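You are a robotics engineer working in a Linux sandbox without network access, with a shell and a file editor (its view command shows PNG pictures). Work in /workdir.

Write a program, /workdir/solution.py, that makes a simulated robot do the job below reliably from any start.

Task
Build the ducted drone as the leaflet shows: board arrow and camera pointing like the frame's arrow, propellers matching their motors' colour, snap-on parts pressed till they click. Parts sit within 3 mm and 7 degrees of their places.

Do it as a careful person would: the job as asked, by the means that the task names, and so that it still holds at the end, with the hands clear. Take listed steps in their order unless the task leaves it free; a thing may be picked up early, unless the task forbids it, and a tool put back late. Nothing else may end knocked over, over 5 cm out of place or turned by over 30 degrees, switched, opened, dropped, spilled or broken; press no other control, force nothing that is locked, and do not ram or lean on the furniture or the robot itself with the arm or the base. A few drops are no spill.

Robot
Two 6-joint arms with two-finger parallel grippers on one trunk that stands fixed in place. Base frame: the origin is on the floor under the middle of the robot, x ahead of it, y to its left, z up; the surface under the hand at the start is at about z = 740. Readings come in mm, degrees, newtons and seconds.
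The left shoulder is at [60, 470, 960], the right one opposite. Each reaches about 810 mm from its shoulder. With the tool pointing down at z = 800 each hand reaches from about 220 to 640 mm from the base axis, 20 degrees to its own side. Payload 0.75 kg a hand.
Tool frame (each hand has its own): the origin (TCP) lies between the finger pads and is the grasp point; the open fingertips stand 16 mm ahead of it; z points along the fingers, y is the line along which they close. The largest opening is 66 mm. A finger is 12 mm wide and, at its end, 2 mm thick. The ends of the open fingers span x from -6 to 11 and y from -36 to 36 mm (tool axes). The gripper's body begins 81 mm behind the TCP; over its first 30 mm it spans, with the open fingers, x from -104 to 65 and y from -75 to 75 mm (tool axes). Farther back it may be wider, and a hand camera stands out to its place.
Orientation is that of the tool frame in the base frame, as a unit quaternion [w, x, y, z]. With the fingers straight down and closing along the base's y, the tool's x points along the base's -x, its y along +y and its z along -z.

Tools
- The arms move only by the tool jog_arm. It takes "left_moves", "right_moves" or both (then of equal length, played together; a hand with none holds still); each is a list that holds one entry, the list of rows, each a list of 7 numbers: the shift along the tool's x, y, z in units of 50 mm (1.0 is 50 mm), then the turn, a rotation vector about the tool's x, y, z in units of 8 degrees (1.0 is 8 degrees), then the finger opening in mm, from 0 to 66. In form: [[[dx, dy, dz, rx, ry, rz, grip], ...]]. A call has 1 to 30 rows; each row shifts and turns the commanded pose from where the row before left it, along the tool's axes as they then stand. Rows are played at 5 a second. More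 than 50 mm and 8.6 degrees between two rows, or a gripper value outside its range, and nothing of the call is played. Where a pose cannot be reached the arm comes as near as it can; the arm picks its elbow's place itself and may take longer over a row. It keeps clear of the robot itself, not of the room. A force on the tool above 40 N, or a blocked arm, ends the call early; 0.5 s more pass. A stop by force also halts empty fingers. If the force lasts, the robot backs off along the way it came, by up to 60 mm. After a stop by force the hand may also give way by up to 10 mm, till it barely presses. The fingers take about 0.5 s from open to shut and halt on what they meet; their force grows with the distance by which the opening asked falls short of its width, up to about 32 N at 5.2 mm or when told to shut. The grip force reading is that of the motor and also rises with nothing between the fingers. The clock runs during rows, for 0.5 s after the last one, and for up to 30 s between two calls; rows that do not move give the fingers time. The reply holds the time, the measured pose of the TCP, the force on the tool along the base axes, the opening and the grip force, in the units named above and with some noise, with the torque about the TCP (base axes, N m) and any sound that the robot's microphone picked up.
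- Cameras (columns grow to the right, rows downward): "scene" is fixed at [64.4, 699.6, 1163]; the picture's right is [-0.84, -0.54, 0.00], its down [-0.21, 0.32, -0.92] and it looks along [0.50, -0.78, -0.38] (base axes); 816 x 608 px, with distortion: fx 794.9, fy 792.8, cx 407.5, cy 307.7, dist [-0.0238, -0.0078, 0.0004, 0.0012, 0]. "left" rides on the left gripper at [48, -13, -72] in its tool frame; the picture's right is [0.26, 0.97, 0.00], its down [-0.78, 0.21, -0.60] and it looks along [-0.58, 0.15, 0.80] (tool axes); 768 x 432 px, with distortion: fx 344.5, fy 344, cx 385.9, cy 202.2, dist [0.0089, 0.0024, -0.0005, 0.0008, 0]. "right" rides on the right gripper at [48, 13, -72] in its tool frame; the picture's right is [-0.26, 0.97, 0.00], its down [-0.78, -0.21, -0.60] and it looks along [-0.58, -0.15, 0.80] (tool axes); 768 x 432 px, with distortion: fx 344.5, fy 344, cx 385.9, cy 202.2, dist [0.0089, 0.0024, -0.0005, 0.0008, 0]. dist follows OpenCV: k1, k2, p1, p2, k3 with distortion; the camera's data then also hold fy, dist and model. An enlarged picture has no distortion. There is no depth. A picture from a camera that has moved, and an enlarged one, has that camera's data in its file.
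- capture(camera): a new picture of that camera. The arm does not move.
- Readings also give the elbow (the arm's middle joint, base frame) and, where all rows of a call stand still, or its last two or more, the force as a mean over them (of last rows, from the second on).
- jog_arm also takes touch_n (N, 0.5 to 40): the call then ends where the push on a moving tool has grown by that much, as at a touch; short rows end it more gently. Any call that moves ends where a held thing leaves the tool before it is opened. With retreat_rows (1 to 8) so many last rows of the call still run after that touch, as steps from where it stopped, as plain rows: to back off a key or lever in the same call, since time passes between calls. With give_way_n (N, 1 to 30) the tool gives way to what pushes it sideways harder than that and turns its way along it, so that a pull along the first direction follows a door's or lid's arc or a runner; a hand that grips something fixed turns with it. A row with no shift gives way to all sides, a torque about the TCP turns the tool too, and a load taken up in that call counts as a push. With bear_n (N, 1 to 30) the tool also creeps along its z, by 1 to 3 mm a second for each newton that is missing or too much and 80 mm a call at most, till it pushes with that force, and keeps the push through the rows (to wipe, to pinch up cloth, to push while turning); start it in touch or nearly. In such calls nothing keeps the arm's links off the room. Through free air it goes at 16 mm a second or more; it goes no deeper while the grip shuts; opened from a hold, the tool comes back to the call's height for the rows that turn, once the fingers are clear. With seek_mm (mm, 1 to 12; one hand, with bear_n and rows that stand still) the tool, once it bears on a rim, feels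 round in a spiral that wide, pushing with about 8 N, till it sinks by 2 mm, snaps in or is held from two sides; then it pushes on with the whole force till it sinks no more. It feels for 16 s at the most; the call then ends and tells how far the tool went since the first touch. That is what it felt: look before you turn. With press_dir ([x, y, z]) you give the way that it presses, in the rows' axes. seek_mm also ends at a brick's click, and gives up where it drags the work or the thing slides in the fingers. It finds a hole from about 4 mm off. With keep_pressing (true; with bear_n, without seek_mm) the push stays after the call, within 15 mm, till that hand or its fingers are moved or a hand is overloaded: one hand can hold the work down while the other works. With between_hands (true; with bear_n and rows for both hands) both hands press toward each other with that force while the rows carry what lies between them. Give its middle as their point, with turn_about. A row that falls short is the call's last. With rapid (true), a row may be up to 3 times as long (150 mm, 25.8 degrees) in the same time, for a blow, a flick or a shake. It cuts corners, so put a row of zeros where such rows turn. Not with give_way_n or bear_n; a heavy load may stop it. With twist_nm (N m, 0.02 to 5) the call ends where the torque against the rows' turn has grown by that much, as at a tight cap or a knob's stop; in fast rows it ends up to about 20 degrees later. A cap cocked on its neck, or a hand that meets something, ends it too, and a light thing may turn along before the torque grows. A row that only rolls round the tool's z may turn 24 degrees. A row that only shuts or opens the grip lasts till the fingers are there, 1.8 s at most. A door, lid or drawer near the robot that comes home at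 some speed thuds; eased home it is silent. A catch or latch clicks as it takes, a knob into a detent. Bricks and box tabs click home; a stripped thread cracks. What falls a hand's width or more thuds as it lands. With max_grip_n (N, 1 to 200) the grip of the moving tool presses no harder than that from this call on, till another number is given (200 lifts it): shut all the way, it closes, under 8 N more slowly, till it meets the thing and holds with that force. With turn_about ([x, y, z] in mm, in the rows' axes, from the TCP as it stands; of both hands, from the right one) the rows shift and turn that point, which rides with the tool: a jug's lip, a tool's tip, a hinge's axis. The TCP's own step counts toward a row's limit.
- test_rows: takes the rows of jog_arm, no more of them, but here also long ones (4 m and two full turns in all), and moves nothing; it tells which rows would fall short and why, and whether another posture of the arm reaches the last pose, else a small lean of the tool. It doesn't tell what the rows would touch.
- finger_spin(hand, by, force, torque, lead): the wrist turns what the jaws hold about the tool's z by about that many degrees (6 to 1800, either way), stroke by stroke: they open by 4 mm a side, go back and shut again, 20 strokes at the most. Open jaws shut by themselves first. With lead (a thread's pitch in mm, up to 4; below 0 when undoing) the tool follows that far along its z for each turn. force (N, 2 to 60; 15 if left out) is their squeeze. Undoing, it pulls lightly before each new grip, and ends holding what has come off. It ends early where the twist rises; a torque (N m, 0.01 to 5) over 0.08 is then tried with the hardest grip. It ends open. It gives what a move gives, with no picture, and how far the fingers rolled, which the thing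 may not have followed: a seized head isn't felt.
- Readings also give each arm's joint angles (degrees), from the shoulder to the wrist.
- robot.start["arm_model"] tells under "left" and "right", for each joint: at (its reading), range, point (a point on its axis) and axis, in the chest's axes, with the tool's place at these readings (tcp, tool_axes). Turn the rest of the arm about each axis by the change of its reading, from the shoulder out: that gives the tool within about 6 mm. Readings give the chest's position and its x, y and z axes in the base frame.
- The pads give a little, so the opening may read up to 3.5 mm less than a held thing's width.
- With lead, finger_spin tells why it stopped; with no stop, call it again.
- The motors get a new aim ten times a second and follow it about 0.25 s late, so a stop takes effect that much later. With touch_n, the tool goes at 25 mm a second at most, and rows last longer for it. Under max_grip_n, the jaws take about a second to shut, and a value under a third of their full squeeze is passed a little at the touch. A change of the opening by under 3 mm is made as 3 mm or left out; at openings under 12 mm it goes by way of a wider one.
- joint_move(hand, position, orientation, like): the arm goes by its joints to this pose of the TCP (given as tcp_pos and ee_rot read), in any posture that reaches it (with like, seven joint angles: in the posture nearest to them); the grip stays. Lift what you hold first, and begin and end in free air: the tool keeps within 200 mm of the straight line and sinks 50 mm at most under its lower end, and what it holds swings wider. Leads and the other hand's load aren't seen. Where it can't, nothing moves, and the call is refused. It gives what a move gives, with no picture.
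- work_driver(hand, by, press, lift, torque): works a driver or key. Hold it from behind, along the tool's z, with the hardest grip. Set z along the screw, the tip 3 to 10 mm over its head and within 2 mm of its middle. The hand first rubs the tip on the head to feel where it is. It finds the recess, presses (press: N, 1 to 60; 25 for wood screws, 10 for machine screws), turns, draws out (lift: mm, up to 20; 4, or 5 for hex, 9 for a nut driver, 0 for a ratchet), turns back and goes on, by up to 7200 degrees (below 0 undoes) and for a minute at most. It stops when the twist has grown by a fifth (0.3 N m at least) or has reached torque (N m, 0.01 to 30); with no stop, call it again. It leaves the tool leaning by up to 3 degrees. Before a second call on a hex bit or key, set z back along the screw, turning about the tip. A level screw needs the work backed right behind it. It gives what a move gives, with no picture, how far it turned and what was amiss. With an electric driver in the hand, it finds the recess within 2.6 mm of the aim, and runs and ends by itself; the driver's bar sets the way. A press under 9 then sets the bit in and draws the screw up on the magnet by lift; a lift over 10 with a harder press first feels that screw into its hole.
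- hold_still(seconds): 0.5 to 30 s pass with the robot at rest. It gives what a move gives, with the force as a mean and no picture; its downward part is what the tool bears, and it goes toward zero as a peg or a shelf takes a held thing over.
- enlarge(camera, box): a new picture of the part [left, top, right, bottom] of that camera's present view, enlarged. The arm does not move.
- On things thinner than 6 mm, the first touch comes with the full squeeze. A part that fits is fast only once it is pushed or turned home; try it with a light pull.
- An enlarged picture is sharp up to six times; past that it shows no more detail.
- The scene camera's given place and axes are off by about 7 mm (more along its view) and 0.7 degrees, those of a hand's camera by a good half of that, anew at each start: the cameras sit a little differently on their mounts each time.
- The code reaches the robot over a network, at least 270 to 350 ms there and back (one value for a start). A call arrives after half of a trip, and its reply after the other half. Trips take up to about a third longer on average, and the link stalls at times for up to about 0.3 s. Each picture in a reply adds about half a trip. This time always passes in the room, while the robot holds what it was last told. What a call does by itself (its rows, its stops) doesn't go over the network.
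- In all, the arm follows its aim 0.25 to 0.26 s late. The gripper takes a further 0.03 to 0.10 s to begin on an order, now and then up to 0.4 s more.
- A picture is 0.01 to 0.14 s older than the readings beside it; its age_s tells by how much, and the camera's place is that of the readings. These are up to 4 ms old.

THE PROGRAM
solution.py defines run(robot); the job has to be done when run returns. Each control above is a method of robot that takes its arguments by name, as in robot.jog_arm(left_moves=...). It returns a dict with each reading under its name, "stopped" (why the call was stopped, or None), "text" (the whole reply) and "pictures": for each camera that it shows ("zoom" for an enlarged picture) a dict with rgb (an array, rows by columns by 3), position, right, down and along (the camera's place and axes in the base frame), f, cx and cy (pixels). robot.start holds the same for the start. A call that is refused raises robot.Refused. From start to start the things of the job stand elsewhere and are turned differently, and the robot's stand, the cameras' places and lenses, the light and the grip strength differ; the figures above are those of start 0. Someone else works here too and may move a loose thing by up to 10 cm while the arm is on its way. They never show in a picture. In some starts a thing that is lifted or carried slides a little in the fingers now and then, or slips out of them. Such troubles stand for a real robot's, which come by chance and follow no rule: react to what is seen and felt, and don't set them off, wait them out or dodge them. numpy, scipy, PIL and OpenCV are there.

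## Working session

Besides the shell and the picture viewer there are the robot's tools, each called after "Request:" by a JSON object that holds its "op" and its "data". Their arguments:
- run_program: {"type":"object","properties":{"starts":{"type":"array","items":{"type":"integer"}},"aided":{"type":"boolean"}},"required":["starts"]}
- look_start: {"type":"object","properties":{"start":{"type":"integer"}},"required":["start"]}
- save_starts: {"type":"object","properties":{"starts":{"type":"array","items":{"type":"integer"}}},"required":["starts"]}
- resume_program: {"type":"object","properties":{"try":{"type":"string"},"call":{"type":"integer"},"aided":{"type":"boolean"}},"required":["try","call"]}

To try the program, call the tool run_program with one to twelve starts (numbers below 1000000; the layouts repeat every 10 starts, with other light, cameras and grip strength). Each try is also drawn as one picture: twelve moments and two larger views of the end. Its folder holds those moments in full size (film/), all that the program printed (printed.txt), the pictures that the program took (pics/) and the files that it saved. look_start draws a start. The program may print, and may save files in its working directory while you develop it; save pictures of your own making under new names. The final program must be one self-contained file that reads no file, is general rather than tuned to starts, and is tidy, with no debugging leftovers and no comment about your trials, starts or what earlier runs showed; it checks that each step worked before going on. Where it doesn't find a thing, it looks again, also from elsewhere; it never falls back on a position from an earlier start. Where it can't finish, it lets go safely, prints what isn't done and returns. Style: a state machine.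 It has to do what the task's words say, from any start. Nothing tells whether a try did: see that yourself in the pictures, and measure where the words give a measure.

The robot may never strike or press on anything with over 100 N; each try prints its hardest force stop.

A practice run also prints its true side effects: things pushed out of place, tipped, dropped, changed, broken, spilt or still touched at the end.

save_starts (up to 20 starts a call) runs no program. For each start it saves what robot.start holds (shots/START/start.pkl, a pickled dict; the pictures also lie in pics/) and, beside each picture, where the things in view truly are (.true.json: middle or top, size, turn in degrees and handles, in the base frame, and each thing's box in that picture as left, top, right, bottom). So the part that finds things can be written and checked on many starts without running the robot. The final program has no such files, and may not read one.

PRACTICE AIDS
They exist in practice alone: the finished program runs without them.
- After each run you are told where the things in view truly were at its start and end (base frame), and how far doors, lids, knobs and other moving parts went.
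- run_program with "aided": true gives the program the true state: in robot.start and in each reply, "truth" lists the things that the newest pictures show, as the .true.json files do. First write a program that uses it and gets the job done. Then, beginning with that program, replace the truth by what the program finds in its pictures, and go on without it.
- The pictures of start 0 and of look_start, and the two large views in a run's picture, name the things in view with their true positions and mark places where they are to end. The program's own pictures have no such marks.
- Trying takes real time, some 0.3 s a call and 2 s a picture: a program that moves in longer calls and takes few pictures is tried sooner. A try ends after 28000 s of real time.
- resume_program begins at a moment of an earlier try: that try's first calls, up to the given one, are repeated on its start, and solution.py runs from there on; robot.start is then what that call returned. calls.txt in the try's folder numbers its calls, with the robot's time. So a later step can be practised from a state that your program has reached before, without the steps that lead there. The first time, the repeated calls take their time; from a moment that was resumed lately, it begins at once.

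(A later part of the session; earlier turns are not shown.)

```bash
cd /workdir; cat src/d_vision.py src/f_arm.py
```

```text
# ---------------------------------------------------------------- fitting shapes to pictures

# For each paint where it faces up: log red/green and log blue/green after white balance, and the spreads of both.
# Then its log brightness on a wall, how much brighter it is where it faces up, and the spread of that.
TINTS = np.array([
    [-0.20, 0.18, 0.18, 0.15, -0.25, 0.0, 0.5],
    [-0.04, 0.06, 0.10, 0.10, -1.1, 0.35, 0.32],
    [0.0, 0.01, 0.06, 0.06, -0.1, 0.3, 0.32],
    [0.60, -0.60, 0.18, 0.33, -0.55, 0.35, 0.32],
    [-0.57, -0.83, 0.20, 0.31, -0.6, 0.3, 0.32],
    [0.22, -1.0, 0.10, 0.38, -0.45, 0.4, 0.32],
    [1.02, 0.08, 0.31, 0.14, -0.5, 0.0, 0.5],
    [-0.48, 0.52, 0.33, 0.26, -0.95, 0.3, 0.32],
    [0.18, -0.55, 0.16, 0.33, -0.9, 0.7, 0.32],
    [-0.02, 0.04, 0.11, 0.11, -0.5, 0.55, 0.32],
    [0.0, 0.04, 0.08, 0.08, -0.1, 0.0, 0.32],
    [-0.10, 0.15, 0.18, 0.20, -1.4, 0.0, 0.6],
])
BOUNCE = (-0.11, 0.12)  # walls take on this much of the mat's blue, give or take half of it
GROUND, WHITE = PAINTS.index("ground"), PAINTS.index("white")
SEEN, SURE = 0.4, 0.55  # the least quality of a fit that counts as a sighting, and of one that needs no second look
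TRUSTED = 150  # the points of an outline err together, so more than these add no certainty
SIDE = 2.5  # how far beside an edge its two colours are read, in pixels


def tint(rgb):
    """Log red/green, log blue/green and log brightness."""
    log = np.log(np.maximum(rgb, 0) + 10.0)
    return np.stack([log[..., 0] - log[..., 1], log[..., 2] - log[..., 1], np.log(rgb.mean(-1) + 10.0)], -1)


def sample(image, pixels):
    pixels = pixels.astype(np.float32)
    return cv2.remap(image, pixels[..., 0], pixels[..., 1], cv2.INTER_LINEAR, borderMode=cv2.BORDER_REPLICATE)


def balance(rgb):
    """The gains that make the brighter, nearly colourless parts of a picture grey."""
    pixels = rgb[::3, ::3].reshape(-1, 3).astype(float)
    colour = tint(pixels[(pixels.max(1) < 250) & (pixels.min(1) > 70)])[:, :2]
    grey = np.zeros(2)
    for width in (0.12, 0.1, 0.08, 0.06, 0.05):
        weight = np.exp(-(norm(colour - grey) / width) ** 2)
        grey = weight @ colour / (weight.sum() + 3)
    return np.exp([-grey[0], 0, -grey[1]])


class View:
    """An undistorted picture with the pose that the robot reports for its camera."""

    def __init__(self, picture, gains=(1, 1, 1)):
        self.rgb = cv2.GaussianBlur(picture["rgb"].astype(np.float32), (0, 0), 0.6) * np.float32(gains)
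        self.height, self.width = self.rgb.shape[:2]
        self.f, self.centre = picture["f"], np.array([picture["cx"], picture["cy"]])
        u, _, v = np.linalg.svd(np.c_[picture["right"], picture["down"], picture["along"]])
        self.read = pose(picture["position"], u @ v)

    def project(self, points):
        return points[..., :2] / np.maximum(points[..., 2:], 1.0) * self.f + self.centre

    def ray(self, pixels):
        flat = (np.asarray(pixels, float) - self.centre) / self.f
        return np.concatenate([flat, np.ones_like(flat[..., :1])], -1)

    def contains(self, pixels, margin=0):
        return ((pixels > margin) & (pixels < np.array([self.width, self.height]) - 1 - margin)).all(-1)

    def reduced(self, factor):
        """A smaller and softer copy."""
        small = copy.copy(self)
        small.rgb = cv2.resize(self.rgb, None, fx=factor, fy=factor, interpolation=cv2.INTER_AREA)
        small.rgb = cv2.GaussianBlur(small.rgb, (0, 0), 0.8)
        small.height, small.width = small.rgb.shape[:2]
        small.f, small.centre = self.f * factor, (self.centre + 0.5) * factor - 0.5
        return small


def cast(view, bodies, pixels):
    """What the rays through these pixels meet first: its depth, body number, paint and normal."""
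    corners, normals, paints, owners = [], [], [], []
    for number, (shape, T) in enumerate(bodies):
        tri, normal = carry(T, shape.points)[shape.triangles], shape.normals @ T[:3, :3].T
        keep = ((tri[:, 0] * normal).sum(1) < 0) & (tri[..., 2].min(1) > 1)
        corners.append(tri[keep])
        normals.append(normal[keep])
        paints.append(shape.paints[keep])
        owners.append(np.full(keep.sum(), number))
    corners, normals, paints, owners = map(np.concatenate, (corners, normals, paints, owners))
    flat = view.project(corners)
    low, high = flat.min(1), flat.max(1)
    order = np.argsort(pixels[:, 0])
    first, last = np.searchsorted(pixels[order, 0], low[:, 0]), np.searchsorted(pixels[order, 0], high[:, 0])
    count = last - first
    t = np.repeat(np.arange(len(flat)), count)
    p = order[np.arange(count.sum()) - np.repeat(np.cumsum(count) - count - first, count)]
    keep = (pixels[p, 1] >= low[t, 1]) & (pixels[p, 1] <= high[t, 1])
    t, p = t[keep], p[keep]
    a = flat[t] - pixels[p, None]
    b = np.roll(a, -1, 1)
    area = np.roll(a[..., 0] * b[..., 1] - a[..., 1] * b[..., 0], -1, 1)
    keep = ((area <= 0).all(1) | (area >= 0).all(1)) & (np.abs(area.sum(1)) > 1e-9)
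    t, p, area = t[keep], p[keep], area[keep]
    z = area.sum(1) / (area / corners[t, :, 2]).sum(1)
    depth, owner = np.full(len(pixels), 1e6), np.full(len(pixels), -1)
    paint, normal = np.full(len(pixels), GROUND), np.zeros((len(pixels), 3))
    far_first = np.argsort(-z)
    t, p = t[far_first], p[far_first]
    depth[p], owner[p], paint[p], normal[p] = z[far_first], owners[t], paints[t], normals[t]
    return depth, owner, paint, normal


class Outline:
    """Points on the visible edges of some bodies, with the paint expected on either side of each.

    Their clarity is low where edges crowd, within one paint, and beside a slanting face that mirrors its surroundings.
    """

    def __init__(self, view, bodies, others, up, spacing):
        found = [self.candidates(view, shape, T, spacing) for shape, T in bodies]
        points, across, self.edge, self.share = (np.concatenate(part) for part in zip(*found))
        self.body = np.concatenate([np.full(len(f[0]), i) for i, f in enumerate(found)])
        pixels = view.project(points)
        probes = np.concatenate([pixels, pixels - SIDE * across, pixels + SIDE * across])
        depth, owner, paint, normal = (np.reshape(a, (3, len(points)) + a.shape[1:])
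                                       for a in cast(view, bodies + others, probes))
        hidden = (depth[0] < points[:, 2] - 0.8) | ((owner[1:] >= len(bodies)) & (depth[1:] < points[:, 2])).any(0)
        rise = np.where(owner[1:] < 0, 1.0, np.maximum(normal[1:] @ up, 0))
        shade = TINTS[paint[1:], 4] + TINTS[paint[1:], 5] * rise
        distinct = (paint[1] != paint[2]) | ((np.abs(rise[0] - rise[1]) > 0.55) & (shade[0] != shade[1]))
        keep = ~hidden & distinct
        self.points, self.across, self.pixels = points[keep], across[keep], pixels[keep]
        self.paint, self.rise, self.step = paint[1:, keep], rise[:, keep], (shade[1] - shade[0])[keep]
        facing = np.where(owner[1:] < 0, 1.0, -(normal[1:] * unit(points)).sum(-1)).min(0)
        crowd = cKDTree(self.pixels).query_ball_point(self.pixels, 0.8 * spacing, return_length=True)
        self.clarity = (np.clip(facing / 0.35, 0.3, 1) * np.where(paint[1] == paint[2], 0.5, 1))[keep] / crowd
        self.edge, self.share, self.body = self.edge[keep], self.share[keep], self.body[keep]

    @staticmethod
    def candidates(view, shape, T, spacing):
        ends = carry(T, shape.points)[shape.edges]
        front = np.einsum("ekj,ej->ek", shape.edge_normals @ T[:3, :3].T, ends.mean(1)) < 0
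        wanted = (front[:, 0] != front[:, 1]) | (shape.sharp & front.any(1))
        index = np.flatnonzero(wanted & (ends[..., 2].min(1) > 5))
        flat = view.project(ends[index])
        along = flat[:, 1] - flat[:, 0]
        length = np.minimum(norm(along), 1500) + 1e-6
        total = np.cumsum(length)
        marks = np.arange(spacing / 2, length.sum(), spacing)
        which = np.minimum(np.searchsorted(total, marks), len(total) - 1)
        share = 1 - (total[which] - marks) / length[which]
        edge = index[which]
        points = ends[edge, 0] + share[:, None] * (ends[edge, 1] - ends[edge, 0])
        across = unit(along[which])[:, ::-1] * [1, -1]
        keep = view.contains(view.project(points), 4)
        return points[keep], across[keep], edge[keep], share[keep]

    def suits(self, left, right):
        """From 0 to 1: how well the tints on the two sides of each point agree with the paints.

        Off the mat, neither the table nor the white paint has any colour.
        """
        misfit = 0.0
        for seen, paint, rise in zip((left, right), self.paint[..., None], self.rise[..., None]):
            for k in (0, 1):
                bounce = BOUNCE[k] * (1 - rise)
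                misfit += ((seen[..., k] - TINTS[paint, k] - bounce) / (TINTS[paint, k + 2] + np.abs(bounce) / 2)) ** 2
        pale = np.isin(self.paint, (GROUND, WHITE)).all(0)
        coloured = (left[pale, :, :2] ** 2 + right[pale, :, :2] ** 2).sum(-1) / TINTS[WHITE, 2] ** 2
        misfit[pale] = np.minimum(misfit[pale], coloured)
        doubt = np.where(self.paint[0] == self.paint[1], 0.2, np.hypot(*TINTS[self.paint, 6]))
        misfit += ((right[..., 2] - left[..., 2] - self.step[:, None]) / doubt[:, None]) ** 2
        return 1 / (1 + (misfit / 9) ** 2)

    def search(self, view, reach):
        """Across each point: the offsets of the picture's edges, and how well each suits the paints."""
        side = int(2 * SIDE)
        offsets = np.arange(-2 * reach - side, 2 * reach + side + 1) / 2
        rgb = sample(view.rgb, self.pixels[:, None] + offsets[:, None] * self.across[:, None])
        slope = norm(rgb[:, 2:] - rgb[:, :-2])
        before, here, after = (slope[:, side - 1 + k:slope.shape[1] - side + 1 + k] for k in (-1, 0, 1))
        peak = (here > before) & (here >= after)
        bend = np.minimum(before + after - 2 * here, -1e-6)
        place = offsets[side:-side] + 0.25 * np.where(peak, (before - after) / bend, 0)
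        colour = tint(rgb)
        contrast = here / (rgb[:, side:-side].mean(-1) + 30)
        merit = peak * contrast ** 2 / (contrast ** 2 + 0.08 ** 2)
        merit *= self.suits(colour[:, :-2 * side], colour[:, 2 * side:])
        best = np.argsort(-merit, 1)[:, :4]
        return np.take_along_axis(place, best, 1), np.take_along_axis(merit, best, 1)

    def agreement(self, hits):
        """The share of the points that were found, and that of the edges of the weakest direction."""
        angles = np.arange(6) * np.pi / 6
        weights = self.clarity[:, None] * (self.across @ [np.cos(angles), np.sin(angles)]) ** 2
        shares = hits @ weights / (weights.sum(0) + 0.5)
        return float(np.sqrt(shares.mean() * shares.min()))

    def jacobian(self, view, points):
        """How far each point moves across its edge for a step of the point itself."""
        z = points[:, 2:]
        return view.f / z * np.c_[self.across, -(self.across * points[:, :2] / z).sum(1)]


def matches(places, merits, moved, width):
    """Soft choice among each point's edges: the weight of the point and its remaining offset."""
    offset = places - moved[:, None]
    weight = merits / (1 + (offset / width) ** 2) ** 2
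    weight /= weight.sum(1, keepdims=True) + 0.1
    return weight.sum(1), (weight * offset).sum(1) / (weight.sum(1) + 1e-9)


class Fit:
    """The pose of a rigid group of shapes in a camera's frame that best explains a picture.

    members are (shape, pose in the group), others are (shape, pose in the camera's frame) and only hide.
    The guess counts as a measurement with the given covariance.
    """

    def __init__(self, view, members, guess, covariance, others, up, reaches=(20, 8, 4), start=None):
        self.task = view, members, guess, covariance, others, up, reaches
        self.pose = guess if start is None else start
        self.covariance, self.quality, self.count = covariance, 0.0, 0
        belief = np.linalg.inv(covariance)
        for reach in reaches:
            outline = Outline(view, [(shape, self.pose @ T) for shape, T in members], others, up,
                              3.0 if reach < 6 else 4.5)
            self.count = len(outline.points)
            if self.count < 12:
                self.quality = 0.0
                return
            places, merits = outline.search(view, reach)
            local = carry(inverse(self.pose), outline.points)
            for width in np.geomspace(reach / 1.5, max(reach / 6, 0.8), 8):
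                points = carry(self.pose, local)
                moved = ((view.project(points) - outline.pixels) * outline.across).sum(1)
                weight, offset = matches(places, merits, moved, width)
                J = outline.jacobian(view, points)
                J = np.c_[J, np.cross(points - self.pose[:3, 3], J)]
                weight = weight / (1.5 * width) ** 2 * min(1, TRUSTED / self.count)
                information = J.T @ (J * weight[:, None]) + belief
                pull = J.T @ (weight * offset) + belief @ gap(guess, self.pose)
                self.pose = nudged(self.pose, np.linalg.solve(information, pull))
            self.covariance = np.linalg.inv(information)
            self.hits = (merits * (np.abs(places - moved[:, None]) < 1.5)).max(1)
            self.outline, self.quality = outline, outline.agreement(self.hits)

    def improved(self):
        """Faint edges can hold a fit beside its true pose. So a middling one is begun again from round about."""
        if not 0.15 < self.quality < SURE:
            return self
        starts = [shifted(self.pose, turn(UP * angle * DEG) @ (3, 0, 0)) for angle in range(0, 360, 60)]
        starts += [self.pose @ level(0, 0, 0, angle * DEG) for angle in (-22, -11, 11, 22)]
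        best = max((Fit(*self.task, start) for start in starts), key=lambda fit: fit.quality)
        return best.improved() if best.quality > self.quality + 0.02 else self


def scan(view, members, guesses, others, up, span, density=1.4, known=()):
    """Slide each guess across the picture by up to span mm. Gives (score, number, pose), the best first.

    The picture is reduced to density pixels per mm. Edges that the known bodies account for count little.
    """
    depth = max(guesses[0][2, 3], 40)
    view = view.reduced(min(1.0, density * depth / view.f))
    colour, fresh = tint(view.rgb), np.ones(view.rgb.shape[:2], np.float32)
    for x, y in Outline(view, known, others, up, 1.5).pixels.round().astype(int) if known else ():
        fresh[y - 1:y + 2, x - 1:x + 2] = 0.25
    steps = np.arange(-int(span * view.f / depth / 2) - 1, int(span * view.f / depth / 2) + 2) * 2.0
    shifts = np.stack(np.meshgrid(steps, steps), -1).reshape(-1, 2)
    shifts = shifts[norm(shifts) <= steps[-1] + 1]
    results = []
    for number, guess in enumerate(guesses):
        outline = Outline(view, [(shape, guess @ T) for shape, T in members], others, up, 5.0)
        if len(outline.points) < 8:
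            continue
        pixels = outline.pixels[:, None] + shifts
        left, right = (sample(colour, pixels + side * SIDE * outline.across[:, None]) for side in (-0.8, 0.8))
        contrast = ((right - left) ** 2).sum(-1)
        merit = contrast / (contrast + 0.12 ** 2) * outline.suits(left, right) * sample(fresh, pixels)
        score = outline.clarity @ merit / (outline.clarity.sum() + 3)
        best = np.argmax(score * (1 - 0.15 * (norm(shifts) / steps[-1]) ** 2))
        middle = view.project(guess[:3, 3])
        swing = aligning(unit(view.ray(middle)), unit(view.ray(middle + shifts[best])))
        results.append((score[best], number, pose(swing @ guess[:3, 3], guess[:3, :3])))
    return sorted(results, key=lambda result: -result[0])
# ---------------------------------------------------------------- the arms

DOWN = np.diag([-1.0, 1.0, -1.0])
SIDEWAYS = np.array([0.0, 1.0, 0.0])
OPEN, SHUT = 66.0, 0.3  # the widest opening, and the most that fingers read when shut on nothing
JOINTS = [0, 1, 3, 4, 5, 6]  # the entries of a reading that belong to real joints
COMFORT = np.array([(-100, 100), (-30, 69.5), (22, 150), (-80, 80), (12, 120), (-172, 172)])  # degrees
STIFFNESS = np.array([100, 265, 227, 20, 37, 20]) * 1e3  # N mm per radian


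def reported_pose(reply, side):
    w, x, y, z = reply[side + "_ee_rot"]
    return pose(reply[side + "_tcp_pos"], Rotation.from_quat([x, y, z, w]).as_matrix())


class Arm:
    """One arm in terms of its own readings: kinematics, the commanded pose and plain moves."""

    def __init__(self, robot, side):
        self.robot, self.side = robot, side
        start, model = robot.start, robot.start["arm_model"][side]
        chest = pose(start["chest position"], np.transpose(start["chest axes"]))
        self.shoulder, elbow, wrist = carry(chest, np.array(model["point"])[[1, 3, 5]])
        upper = elbow - self.shoulder
        self.upper, self.fore, self.palm = norm(upper), norm(wrist - elbow), norm(carry(chest, model["tcp"]) - wrist)
        self.crook = np.arctan2(upper[:2] @ unit((wrist - self.shoulder)[:2]), upper[2]) - model["at"][1] * DEG
        self.limits = np.clip(np.array(model["range"])[JOINTS], COMFORT[:, :1], COMFORT[:, 1:]) * DEG
        self.sounds = []
        self.hear(start)
        self.command, self.opening, self.command_known = self.read, OPEN, False

    def listen(self, reply):
        for line in reply.get("text", "").splitlines():
            if line.startswith("heard"):
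                self.sounds += [word for word in re.findall("[a-z]+", line) if word in ("snap", "pop")]

    def hear(self, reply):
        self.reply, self.width = reply, reply[self.side + "_grip_width"]
        self.listen(reply)
        self.take_reading(reported_pose(reply, self.side))

    def clicked(self):
        """Whether a part has snapped on since the sounds were last cleared, and not popped off again."""
        return self.sounds[-1:] == ["snap"]

    def take_reading(self, T):
        self.read, self.joints = T, self.solve(T)

    def forward(self, q):
        waist = turn(UP * q[0])
        forearm = waist @ turn(SIDEWAYS * (q[1] + q[2]))
        R = forearm @ turn(UP * q[3]) @ turn(SIDEWAYS * q[4]) @ turn(UP * q[5])
        elbow = self.shoulder + self.upper * waist @ turn(SIDEWAYS * (q[1] + self.crook))[:, 2]
        return pose(elbow + self.fore * forearm[:, 2] + self.palm * R[:, 2], R)

    def solve(self, T):
        """The joint angles for a pose, elbow up. Out of reach, the arm is straight."""
        span = T[:3, 3] - self.palm * T[:3, 2] - self.shoulder
        length = np.clip(norm(span), 50, self.upper + self.fore - 0.1)
        slope = np.arctan2(norm(span[:2]), span[2])
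        upper = slope - np.arccos((self.upper ** 2 + length ** 2 - self.fore ** 2) / (2 * self.upper * length))
        fore = slope + np.arccos((self.fore ** 2 + length ** 2 - self.upper ** 2) / (2 * self.fore * length))
        waist = np.arctan2(span[1], span[0])
        R = (turn(UP * waist) @ turn(SIDEWAYS * fore)).T @ T[:3, :3]
        return np.array([waist, upper - self.crook, fore - upper + self.crook,
                         np.arctan2(R[1, 2], R[0, 2]), lean_of(R), np.arctan2(R[2, 1], -R[2, 0])])

    def comfortable(self, q, margin=0.0):
        slack = np.array([3, 2, 6, 5, 3, 6]) * DEG * margin
        return bool((q > self.limits[:, 0] + slack).all() and (q < self.limits[:, 1] - slack).all())

    def bearing(self, point):
        return np.arctan2(point[1] - self.shoulder[1], point[0] - self.shoulder[0])

    def distance(self, point):
        return norm(point[..., :2] - self.shoulder[:2])

    def posed(self, point, roll=0.0, lean=(0, 0, 0)):
        """The tool at a point, pointing down but for a lean. At roll 0 its camera is on the shoulder's side."""
        return pose(point, turn(lean) @ turn(UP * (self.bearing(point) - roll)) @ DOWN)

    def attitude(self, T):
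        """The roll and the lean of a pose."""
        lean = aligning(-UP, T[:3, 2])
        return wrap(self.bearing(T[:3, 3]) - yaw_of(lean.T @ T[:3, :3] @ DOWN)), turn_vector(lean)

    def route(self, start, end, stride):
        """Poses from start to end, rolling the way round that the wrist allows."""
        first, last = (np.hstack([T[:3, 3], *self.attitude(T)]) for T in (start, end))
        change = last - first
        swing = abs(change[3]) + norm(change[4:]) + abs(self.bearing(last) - self.bearing(first))
        count = int(max(norm(change[:3]) / stride, swing / (7.5 * DEG))) + 1
        return [self.posed(s[:3], s[3], s[4:]) for s in first + np.outer(np.arange(1, count + 1) / count, change)]

    @staticmethod
    def leads(q):
        """By how much each joint's command must differ from it before it starts to move back, and on."""
        back = np.array([-0.1, -1.0, -0.55, -0.15, -0.2, -0.15]) * DEG
        on = np.array([0.1, -0.15, -0.3, 0.15, 0.0, 0.15]) * DEG
        back[1], on[1] = back[1] - 0.022 * max(q[1], 0), on[1] - 0.01 * max(q[1], 0)
        return back, on

    def command_for(self, T, heading):
        """The command under which the readings come to T after a climb (1) or a descent (-1), or rest there (0)."""
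        q = self.solve(T)
        back, on = self.leads(q)
        lead = (back + on) / 2
        lead[1] += heading * (back[1] - on[1]) / 2
        return self.forward(q + lead)

    def play(self, poses, rest=0, **options):
        """Send the command through these poses. Gives the reason if the call was stopped."""
        path = [self.command]
        for T in poses:
            last, step = path[-1], gap(T, path[-1])
            count = int(max(norm(step[:3]) / 45, norm(step[3:]) / (8 * DEG))) + 1
            path += [nudged(last, step * (k + 1) / count) for k in range(count)]
        path = path[1:] + path[-1:] * rest
        for first in range(0, len(path), 30):
            rows = []
            for T in path[first:first + 30]:
                step = inverse(self.command) @ T
                rows.append(np.r_[step[:3, 3] / 50, turn_vector(step[:3, :3]) / (8 * DEG), self.opening].tolist())
                self.command = T
            self.hear(self.robot.jog_arm(**{self.side + "_moves": [rows]}, **options))
            if self.reply["stopped"] or "out of reach" in self.reply["text"]:
                self.command, self.command_known = self.read, False
                return self.reply["stopped"] or "out of reach"
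        return None

    def slope(self, probe):
        """How a pose that rides on the tool moves with each joint."""
        here = self.forward(self.joints) @ probe
        return np.transpose([gap(self.forward(self.joints + step) @ probe, here) for step in np.eye(6) * 1e-5]) / 1e-5

    def bear(self, force, probe):
        """Push straight down on what the tool rests on with so many newtons more."""
        q = self.solve(self.command) - self.slope(probe)[2] * force / STIFFNESS
        return self.play(self.route(self.command, self.forward(q), 4), rest=2)

    def climb(self, shift, stride=10):
        """Take up the shoulder's slack, then move the tool by a shift."""
        poses = [self.read] + self.route(self.read, shifted(self.read, shift), stride)
        poses = [self.command_for(T, 1) for T in poses]
        return self.play(self.route(self.command, poses[0], 20) + poses[1:])

    def anchor(self, T):
        """Go to a pose near by through the joints, after which the command is known again."""
        x, y, z, w = Rotation.from_matrix(T[:3, :3]).as_quat().tolist()
        self.hear(self.robot.joint_move(hand=self.side, position=T[:3, 3].tolist(), orientation=[w, x, y, z]))
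        self.command, self.command_known = T, True

    def grip(self, opening, **options):
        self.opening = float(np.clip(opening, 0, OPEN))
        return self.play([], 4, **options)
```

```bash
cd /workdir; cat src/g_parts.py src/h_hand.py
```

```text
# ---------------------------------------------------------------- the parts and how to hold them

FINGERTIPS = np.array([3.65, 0.0, 16.0])  # the middle of the fingers' ends in the tool's axes
TIP_HALF_WIDTH = 5.0
LEANS = (0, 8, 15, 22, 28, 33, 38, 42)  # degrees


class Grip:
    """The tool's pose in a part's axes, and the part's pose in the tool once the fingers have shut."""

    def __init__(self, tool, width, opening, cost, fitting=False, held=None):
        self.tool, self.width, self.opening, self.cost, self.fitting = tool, width, opening, cost, fitting
        self.held = inverse(tool) if held is None else held


def pinches(height, width, yaws, cost=0.0, fitting=False, leans=LEANS, room=12):
    """Grips across a part's middle with the fingers' lowest corner at a height, upright or leaning either way."""
    grips = []
    for yaw in yaws:
        for lean in sorted({sign * lean for lean in leans for sign in (-1, 1)}):
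            side = 1 if lean >= 0 else -1
            corner = FINGERTIPS + (side * TIP_HALF_WIDTH, 0, 0)
            place = pose((-side * TIP_HALF_WIDTH * max(0, 1 - abs(lean) / 35), 0, height),
                         turn(-SIDEWAYS * lean * DEG) @ DOWN)
            tool = level(0, 0, 0, yaw * DEG) @ place @ pose(-corner)
            grips.append(Grip(tool, width, width + room, cost, fitting and lean == 0))
    return grips


def wall_grips():
    """Grips of a duct's wall from above. Leaning fingers tip the duct up about that wall as they shut."""
    grips = []
    for yaw in range(0, 360, 15):
        for side in (-1, 1):
            wall = level(0, 0, 0, yaw * DEG) @ pose((0, -side * 41.8, 19), DOWN)
            behind = pose(6 * UP - FINGERTIPS)
            for lean in LEANS[:6]:
                tool = wall @ pose(rotation=turn((-side * lean * DEG, 0, 0))) @ behind
                grips.append(Grip(tool, 1.6, 20, 2 + (lean / 15) ** 2, held=inverse(wall @ behind)))
    return grips


def all_round(site, width, depths, cost=6.0, room=12):
    """Grips along the y axis of a pose on a part, from every side, with the fingertips so far past its origin."""
    return [Grip(site @ pose(rotation=turn(SIDEWAYS * pitch * DEG)) @ flip @ pose(depth * UP - FINGERTIPS),
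                 width, min(width + room, OPEN), cost - 0.2 * depth)
            for pitch in np.arange(0, 360, 7.5) for flip in (np.eye(4), FLIP) for depth in depths]


def sites(x, y, z, yaws):
    """Poses at a point of a part that is turned through some angles, each with a level y axis."""
    return [level(0, 0, 0, yaw * DEG) @ pose((x, y, z)) for yaw in yaws]


def upright_site(x, z):
    return pose((x, 0, z), aligning(SIDEWAYS, UP))


def frame_grips():
    grips = pinches(-1.2, 47.5, (0, 180)) + pinches(4.8, 37.7, (90, 270), cost=1)
    for (x, y), _ in MOTORS:
        grips += all_round(level(x, y, 16, np.arctan2(y, x) + np.pi / 2), 17.2, (3,), cost=12)
    return grips


def board_grips():
    grips = pinches(3.2, 16.2, (0, 180), fitting=True) + all_round(pose((0, 0, 8)), 16.2, (1, 3))
    return grips + [grip for site in sites(0, 0, 1, (0, 90)) for grip in all_round(site, 34, (2, 5), cost=7)]


def canopy_grips():
    grips = pinches(11, 43, (0, 180), fitting=True, room=16) + all_round(pose((0, 0, 13)), 43, (-6, 0, 4))
    return grips + all_round(level(5.8, 0, 12.7, np.pi / 2), 54.3, (0, 3), cost=8)


def duct_grips():
    grips = pinches(2.2, 27.1, (0, 90, 180, 270), fitting=True, leans=(0,), room=10) + wall_grips()
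    walls = sites(0, 41.8, 20, range(0, 360, 20)) + sites(0, 41.8, 6, range(0, 360, 30))
    return grips + [grip for site in walls for grip in all_round(site, 3, (0, 4), room=16)]


def propeller_grips():
    grips = pinches(5.7, 12.9, (90, 270), fitting=True) + pinches(5.7, 12.9, (72, 108, 252, 288), cost=0.7)
    grips += pinches(7.9, 12.9, range(0, 360, 15), cost=4, leans=LEANS[2:])
    grips += [grip for site in sites(0, 0, 10, range(0, 180, 15)) for grip in all_round(site, 12.9, (0, 2))]
    grips += [grip for site in sites(0, 0, 5, (60, 90, 120)) for grip in all_round(site, 12.9, (1, 3), cost=7)]
    blades = [level(0, side * y, 4.2, np.pi / 2) for y in (15, 22, 28, 34) for side in (-1, 1)]
    grips += [grip for site in blades for grip in all_round(site, 11.3, (2, 3.5), cost=11, room=8)]
    return grips + all_round(upright_site(0, 8), 16, (2,), cost=9)


def battery_grips():
    grips = pinches(7.5, 18.5, (0, 180), fitting=True) + all_round(level(0, 0, 9, np.pi / 2), 57.7, (0, 3))
    for x in (0, -18, 18):
        for site in (pose((x, 0, 9)), upright_site(x, 9)):
            grips += all_round(site, 18.3, (-2, 2), cost=6 + abs(x) / 9)
    return grips


def antenna_grips():
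    grips = pinches(32.5, 16, range(0, 360, 15), fitting=True, room=18)
    for z, width, cost in ((38, 16, 6), (6, 14, 8)):
        for site in sites(0, 0, z, range(0, 180, 15)):
            grips += all_round(site, width, (1.5, 3.5), cost, room=14)
    return grips + all_round(upright_site(0, 22.8), 45.5, (2,), cost=12)


class Kind:
    """A sort of part. It looks the same every period degrees and shows its paint at about paint_height.

    Let go with a lean of up to steady degrees, it comes to stand.
    """

    def __init__(self, name, shape, count, period, paint, paint_height, grips, steady, feet=0.0, lookalikes=()):
        self.name, self.shape, self.count, self.period = name, shape, count, period * DEG
        self.paint, self.paint_height, self.grips, self.steady = paint, paint_height, grips, steady * DEG
        self.feet, self.lookalikes, self.cloud = feet, lookalikes, shape.cloud(1.5)
        self.radius, self.top = norm(shape.points[:, :2]).max(), shape.points[:, 2].max()
        self.size, self.middle = max(self.radius, self.top / 2), UP * self.top / 2

    def standing(self, x, y, yaw):
        return level(x, y, TABLE + self.feet, yaw)

    def resting(self, x, y, rotation):
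        """Its pose where it touches the table in an attitude."""
        return pose((x, y, TABLE + self.feet - (self.shape.points @ rotation[2]).min()), rotation)

    def alike(self, A, B, within=4.0):
        """Whether two poses of it come to much the same."""
        step = inverse(A) @ B
        swing = abs(wrap(yaw_of(step), self.period)) if self.period and self is not DUCT else 0
        return norm(carry(step, self.middle) - self.middle) < within and max(lean_of(step), swing) < 15 * DEG

    def yaws(self, stride):
        """Turns about its own axis that move its rim by about stride mm from one to the next."""
        count = round(self.period / min(30 * DEG, stride / self.radius))
        return np.linspace(0, self.period, max(1, count), endpoint=False)

    def attitudes(self):
        """Rotations in which it might lie after a fall. The wide frame cannot tip far."""
        leans = [0, 15] if self.radius > 80 else np.linspace(0, 180, 9 if self.period else 13)
        most = 2 * max(len(leans) - 2, 7)
        return [turn(UP * bearing) @ turn(SIDEWAYS * lean * DEG) @ turn(UP * (yaw - bearing))
                for lean in leans for yaw in self.yaws(14)
                for bearing in np.linspace(0, 2 * np.pi, max(1, round(most * np.sin(lean * DEG))), endpoint=False)]


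FRAME = Kind("frame", frame_shape(), 1, 360, "black", 5, frame_grips(), 30, feet=3.0, lookalikes=(90, 180, 270))
BOARD = Kind("flight board", board_shape(), 1, 360, "blue", 5, board_grips(), 35, lookalikes=(90, 180, 270))
CANOPY = Kind("canopy", canopy_shape(), 1, 360, "yellow", 18, canopy_grips(), 28, lookalikes=(180,))
DUCT = Kind("duct", duct_shape(), 4, 90, "white", 24, duct_grips(), 40)
PROPELLERS = {colour: Kind(colour + " propeller", propeller_shape(colour), 2, 180, colour, 5, propeller_grips(), 15)
              for colour in ("orange", "green")}
BATTERY = Kind("battery", battery_shape(), 1, 180, "black", 12, battery_grips(), 22)
ANTENNA = Kind("antenna", antenna_shape(), 1, 0, "red", 39, antenna_grips(), 0)
KINDS = [FRAME, DUCT, BOARD, CANOPY, BATTERY, *PROPELLERS.values(), ANTENNA]


class Seat:
    """A place on the frame. Its part is free above engage mm, and is held with the tool turned by tool_yaw."""

    def __init__(self, step, kind, x, y, z, engage, tool_yaw=180):
        self.step, self.kind, self.place = step, kind, pose((x, y, z))
        self.engage, self.tool_yaw = engage, tool_yaw * DEG
        self.grips = [grip for grip in kind.grips if grip.fitting and abs(self.swing(grip.tool)[1]) < 0.01]
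        self.part, self.clicked, self.presses = None, False, 0

    def swing(self, tool):
        """For a tool's pose in the part's axes: the turn of the part on its seat, and what that leaves of tool_yaw."""
        wanted = wrap(self.tool_yaw - yaw_of(tool @ pose(rotation=DOWN)))
        rest = wrap(wanted, self.kind.period) if self.kind.period else 0.0
        return wanted - rest, rest

    def pose_held(self, held):
        """This place, in the one of its like turns that suits the hand for a part that sits so in it."""
        return self.place @ level(0, 0, 0, self.swing(inverse(held))[0])

    def pose_for(self, T):
        """This place, in the one of its like turns that is nearest to a pose on the frame."""
        period = self.kind.period
        return self.place @ level(0, 0, 0, yaw_of(T) - wrap(yaw_of(T), period) if period else yaw_of(T))

    def miss(self, T):
        """How far a pose on the frame is from this place: sideways and upward in mm, and turned in degrees."""
        step = gap(T, self.pose_for(T))
        return norm(step[:2]), step[2], norm(step[3:]) / DEG

    def holds(self, T):
        """Whether a pose on the frame counts as this place. After a click, the picture need not agree as closely."""
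        return max(self.miss(T) / np.array([2.2, 2.2, 5])) < (2 if self.clicked else 1)

    def take(self, part, frame):
        yaw = yaw_of(inverse(frame.pose()) @ part.pose())
        self.part = part
        part.attach(frame, self.place @ level(0, 0, 0, yaw), spread(0.1, 0.3))


def leaflet():
    """The seats in the order of the leaflet's steps."""
    return [Seat(2, BOARD, 0, 0, 10, 6.5), Seat(3, CANOPY, 0, 0, 4, 8),
            *[Seat(4, DUCT, x, y, 4, 17) for (x, y), _ in MOTORS],
            *[Seat(5, PROPELLERS[colour], x, y, 21, 8, 90) for (x, y), colour in MOTORS],
            Seat(6, BATTERY, 0, 0, 28, 5), Seat(7, ANTENNA, -49, 0, 4, 9.5)]


class Part:
    """A part whose pose is believed relative to its holder: the table (None), a hand or the frame."""

    def __init__(self, kind, belief):
        self.kind, self.belief, self.holder, self.anchor, self.standing = kind, belief, None, np.eye(4), False
        self.oriented, self.last_place, self.fallen, self.failed_grips = not kind.lookalikes, None, False, []

    def attach(self, holder, anchor, covariance):
        self.holder, self.anchor, self.standing = holder, anchor, False
        self.belief.reset(self, covariance)

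    def stand(self, T, shift=25, angle=10):
        """Put the part upright on the table under a pose, with this much doubt about its place and turn."""
        self.attach(None, self.kind.standing(T[0, 3], T[1, 3], yaw_of(T)),
                    spread((shift, shift, 0.3), (0.15, 0.15, angle)))
        self.standing = True

    def doubt(self, shift, angle):
        """Allow for the part's having moved by about so many mm and degrees, in the ways that it can."""
        if self.standing:
            self.belief.loosen(self, spread((shift, shift, 0), (0, 0, angle)))
        elif isinstance(self.holder, Arm):
            self.belief.loosen(self, spread((shift, shift / 8, shift), (angle / 3, angle, angle / 3)))
        else:
            self.belief.loosen(self, spread((shift, shift, shift / 2), (angle / 2, angle / 2, angle)))

    def local(self):
        return nudged(self.anchor, self.belief[self])

    def pose(self):
        return self.local() if self.holder is None else self.holder.pose() @ self.local()

    def place(self):
        return self.pose()[:3, 3]

    def middle(self):
        return carry(self.pose(), self.kind.middle)
# ---------------------------------------------------------------- the hands

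FINGERS = {side: finger_shape(side) for side in (-1, 1)}
KNUCKLES = {side: knuckle_shape(side) for side in (-1, 1)}
FINGER_CLOUDS = {side: FINGERS[side].cloud(3.5) for side in (-1, 1)}
KNUCKLE_CLOUDS = {side: KNUCKLES[side].cloud(9) for side in (-1, 1)}
GRIPPER_CLOUD = gripper_shape().cloud(9)
PLAY = spread(0.25, 0.08)  # what the joints' offsets leave unexplained of the tool's pose


def spread_apart(clouds, opening):
    return np.concatenate([clouds[side] + side * opening / 2 * SIDEWAYS for side in (-1, 1)])


def finger_gap(points, opening):
    """How near points in the tool's axes come to the fingers' ends."""
    folded = np.c_[points[:, 0], np.abs(points[:, 1]) - opening / 2, points[:, 2]]
    return FINGERS[1].outside(folded[points[:, 2] > -30]).min(initial=99.0)


class Hand(Arm):
    """An arm with its camera. It learns from its pictures where the tool truly is."""

    def __init__(self, robot, side, belief):
        super().__init__(robot, side)
        self.belief, self.gains = belief, np.ones(3)
        self.lens = View(robot.start["pictures"][side])
        self.mount, self.last_seen_from = inverse(self.read) @ self.lens.read, self.read
        belief.reset((self, "joints"), np.diag((np.array([0.8, 0.5, 0.5, 2, 2, 2]) * DEG) ** 2))
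        belief.reset((self, "play"), PLAY)
        belief.reset((self, "mount"), spread(4, 0.4))

    def pose(self):
        return nudged(self.forward(self.joints + self.belief[self, "joints"]), self.belief[self, "play"])

    def camera_in_tool(self):
        return nudged(self.mount, self.belief[self, "mount"])

    def camera(self):
        return self.pose() @ self.camera_in_tool()

    def reading_for(self, T):
        """What the readings say when the tool truly stands at T."""
        return self.forward(self.solve(T) - self.belief[self, "joints"])

    def reaches(self, T, margin=0.0):
        return self.comfortable(self.solve(T) - self.belief[self, "joints"], margin)

    def fingers(self, shapes):
        return [(shapes[side], pose(side * self.width / 2 * SIDEWAYS)) for side in (-1, 1)]

    def fingers_in_view(self):
        tool = inverse(self.camera_in_tool())
        return [(shape, tool @ T) for shape, T in self.fingers(FINGERS) + self.fingers(KNUCKLES)]

    def picture(self, points=None, border=6.0):
        """A picture of everything, or enlarged round some points with a border in mm."""
        size = np.array([self.lens.width, self.lens.height])
        low, high = np.zeros(2), size
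        if points is not None:
            seen = carry(inverse(self.camera()), points)
            pixels = np.clip(self.lens.project(seen), 0, size)
            wanted = np.ptp(pixels, axis=0) + 2 * border * self.lens.f / max(seen[:, 2].mean(), 50)
            half = size / 2 * np.clip((wanted / size).max(), 0.22, 1)
            middle = np.clip((pixels.min(0) + pixels.max(0)) / 2, half, size - half)
            low, high = middle - half, middle + half
        reply = self.robot.enlarge(camera=self.side, box=np.r_[low, high].round().astype(int).tolist())
        self.listen(reply)
        view = View(reply["pictures"]["zoom"], self.gains)
        self.take_reading(view.read @ inverse(self.mount))
        moved = gap(self.read, self.last_seen_from)
        keep = np.exp(-norm(moved[:3]) / 120 - norm(moved[3:]) / (45 * DEG) - 0.02)
        self.belief.loosen((self, "play"), PLAY * (1 - keep ** 2), keep)
        self.last_seen_from = self.read
        return view

    def sight_fingers(self, opening):
        """Take a picture of the fingers at an opening. Gives a function that fits the tool's pose to it."""
        self.grip(opening)
        view, fingers, knuckles = self.picture(), self.fingers(FINGERS), self.fingers(KNUCKLES)
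        gains = balance(view.rgb)
        view.rgb *= np.float32(gains)
        self.gains = self.gains * gains
        silhouette = copy.copy(view)
        silhouette.rgb = np.maximum(view.rgb, np.float32(0.5 * np.percentile(view.rgb, 75)))

        def fitted(guess, covariance, start, coarse=()):
            for picture, reaches in [(silhouette, reaches) for reaches in coarse] + [(view, (4,))]:
                hiding = [(shape, start @ T) for shape, T in knuckles]
                fit = Fit(picture, fingers, guess, covariance, hiding, view.read[2, :3], reaches, start)
                start = fit.pose
            return fit

        return fitted

    def calibrate(self):
        """Find the white balance, and where the camera sits: from the open fingers, checked on the narrowed ones."""
        narrow, wide = self.sight_fingers(20), self.sight_fingers(OPEN)
        guess, slope, before = self.belief.predict(lambda: inverse(self.camera_in_tool()))
        before = before + spread(0.2, 0.12)
        fits = [wide(guess, before, shifted(guess, shift), ((40, 24), (16, 8)))
                for shift in itertools.product((-6, 0, 6), (-6, 0, 6), (-8, 0, 8))]
        qualities = [min(fit.quality, narrow(fit.pose, spread(0.15, 0.05), fit.pose).quality) for fit in fits]
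        best = fits[np.argmax(qualities)]
        if max(qualities) > SURE:
            self.belief.absorb(slope, gap(best.pose, guess), before, best.covariance)
        return max(qualities) > SURE
```

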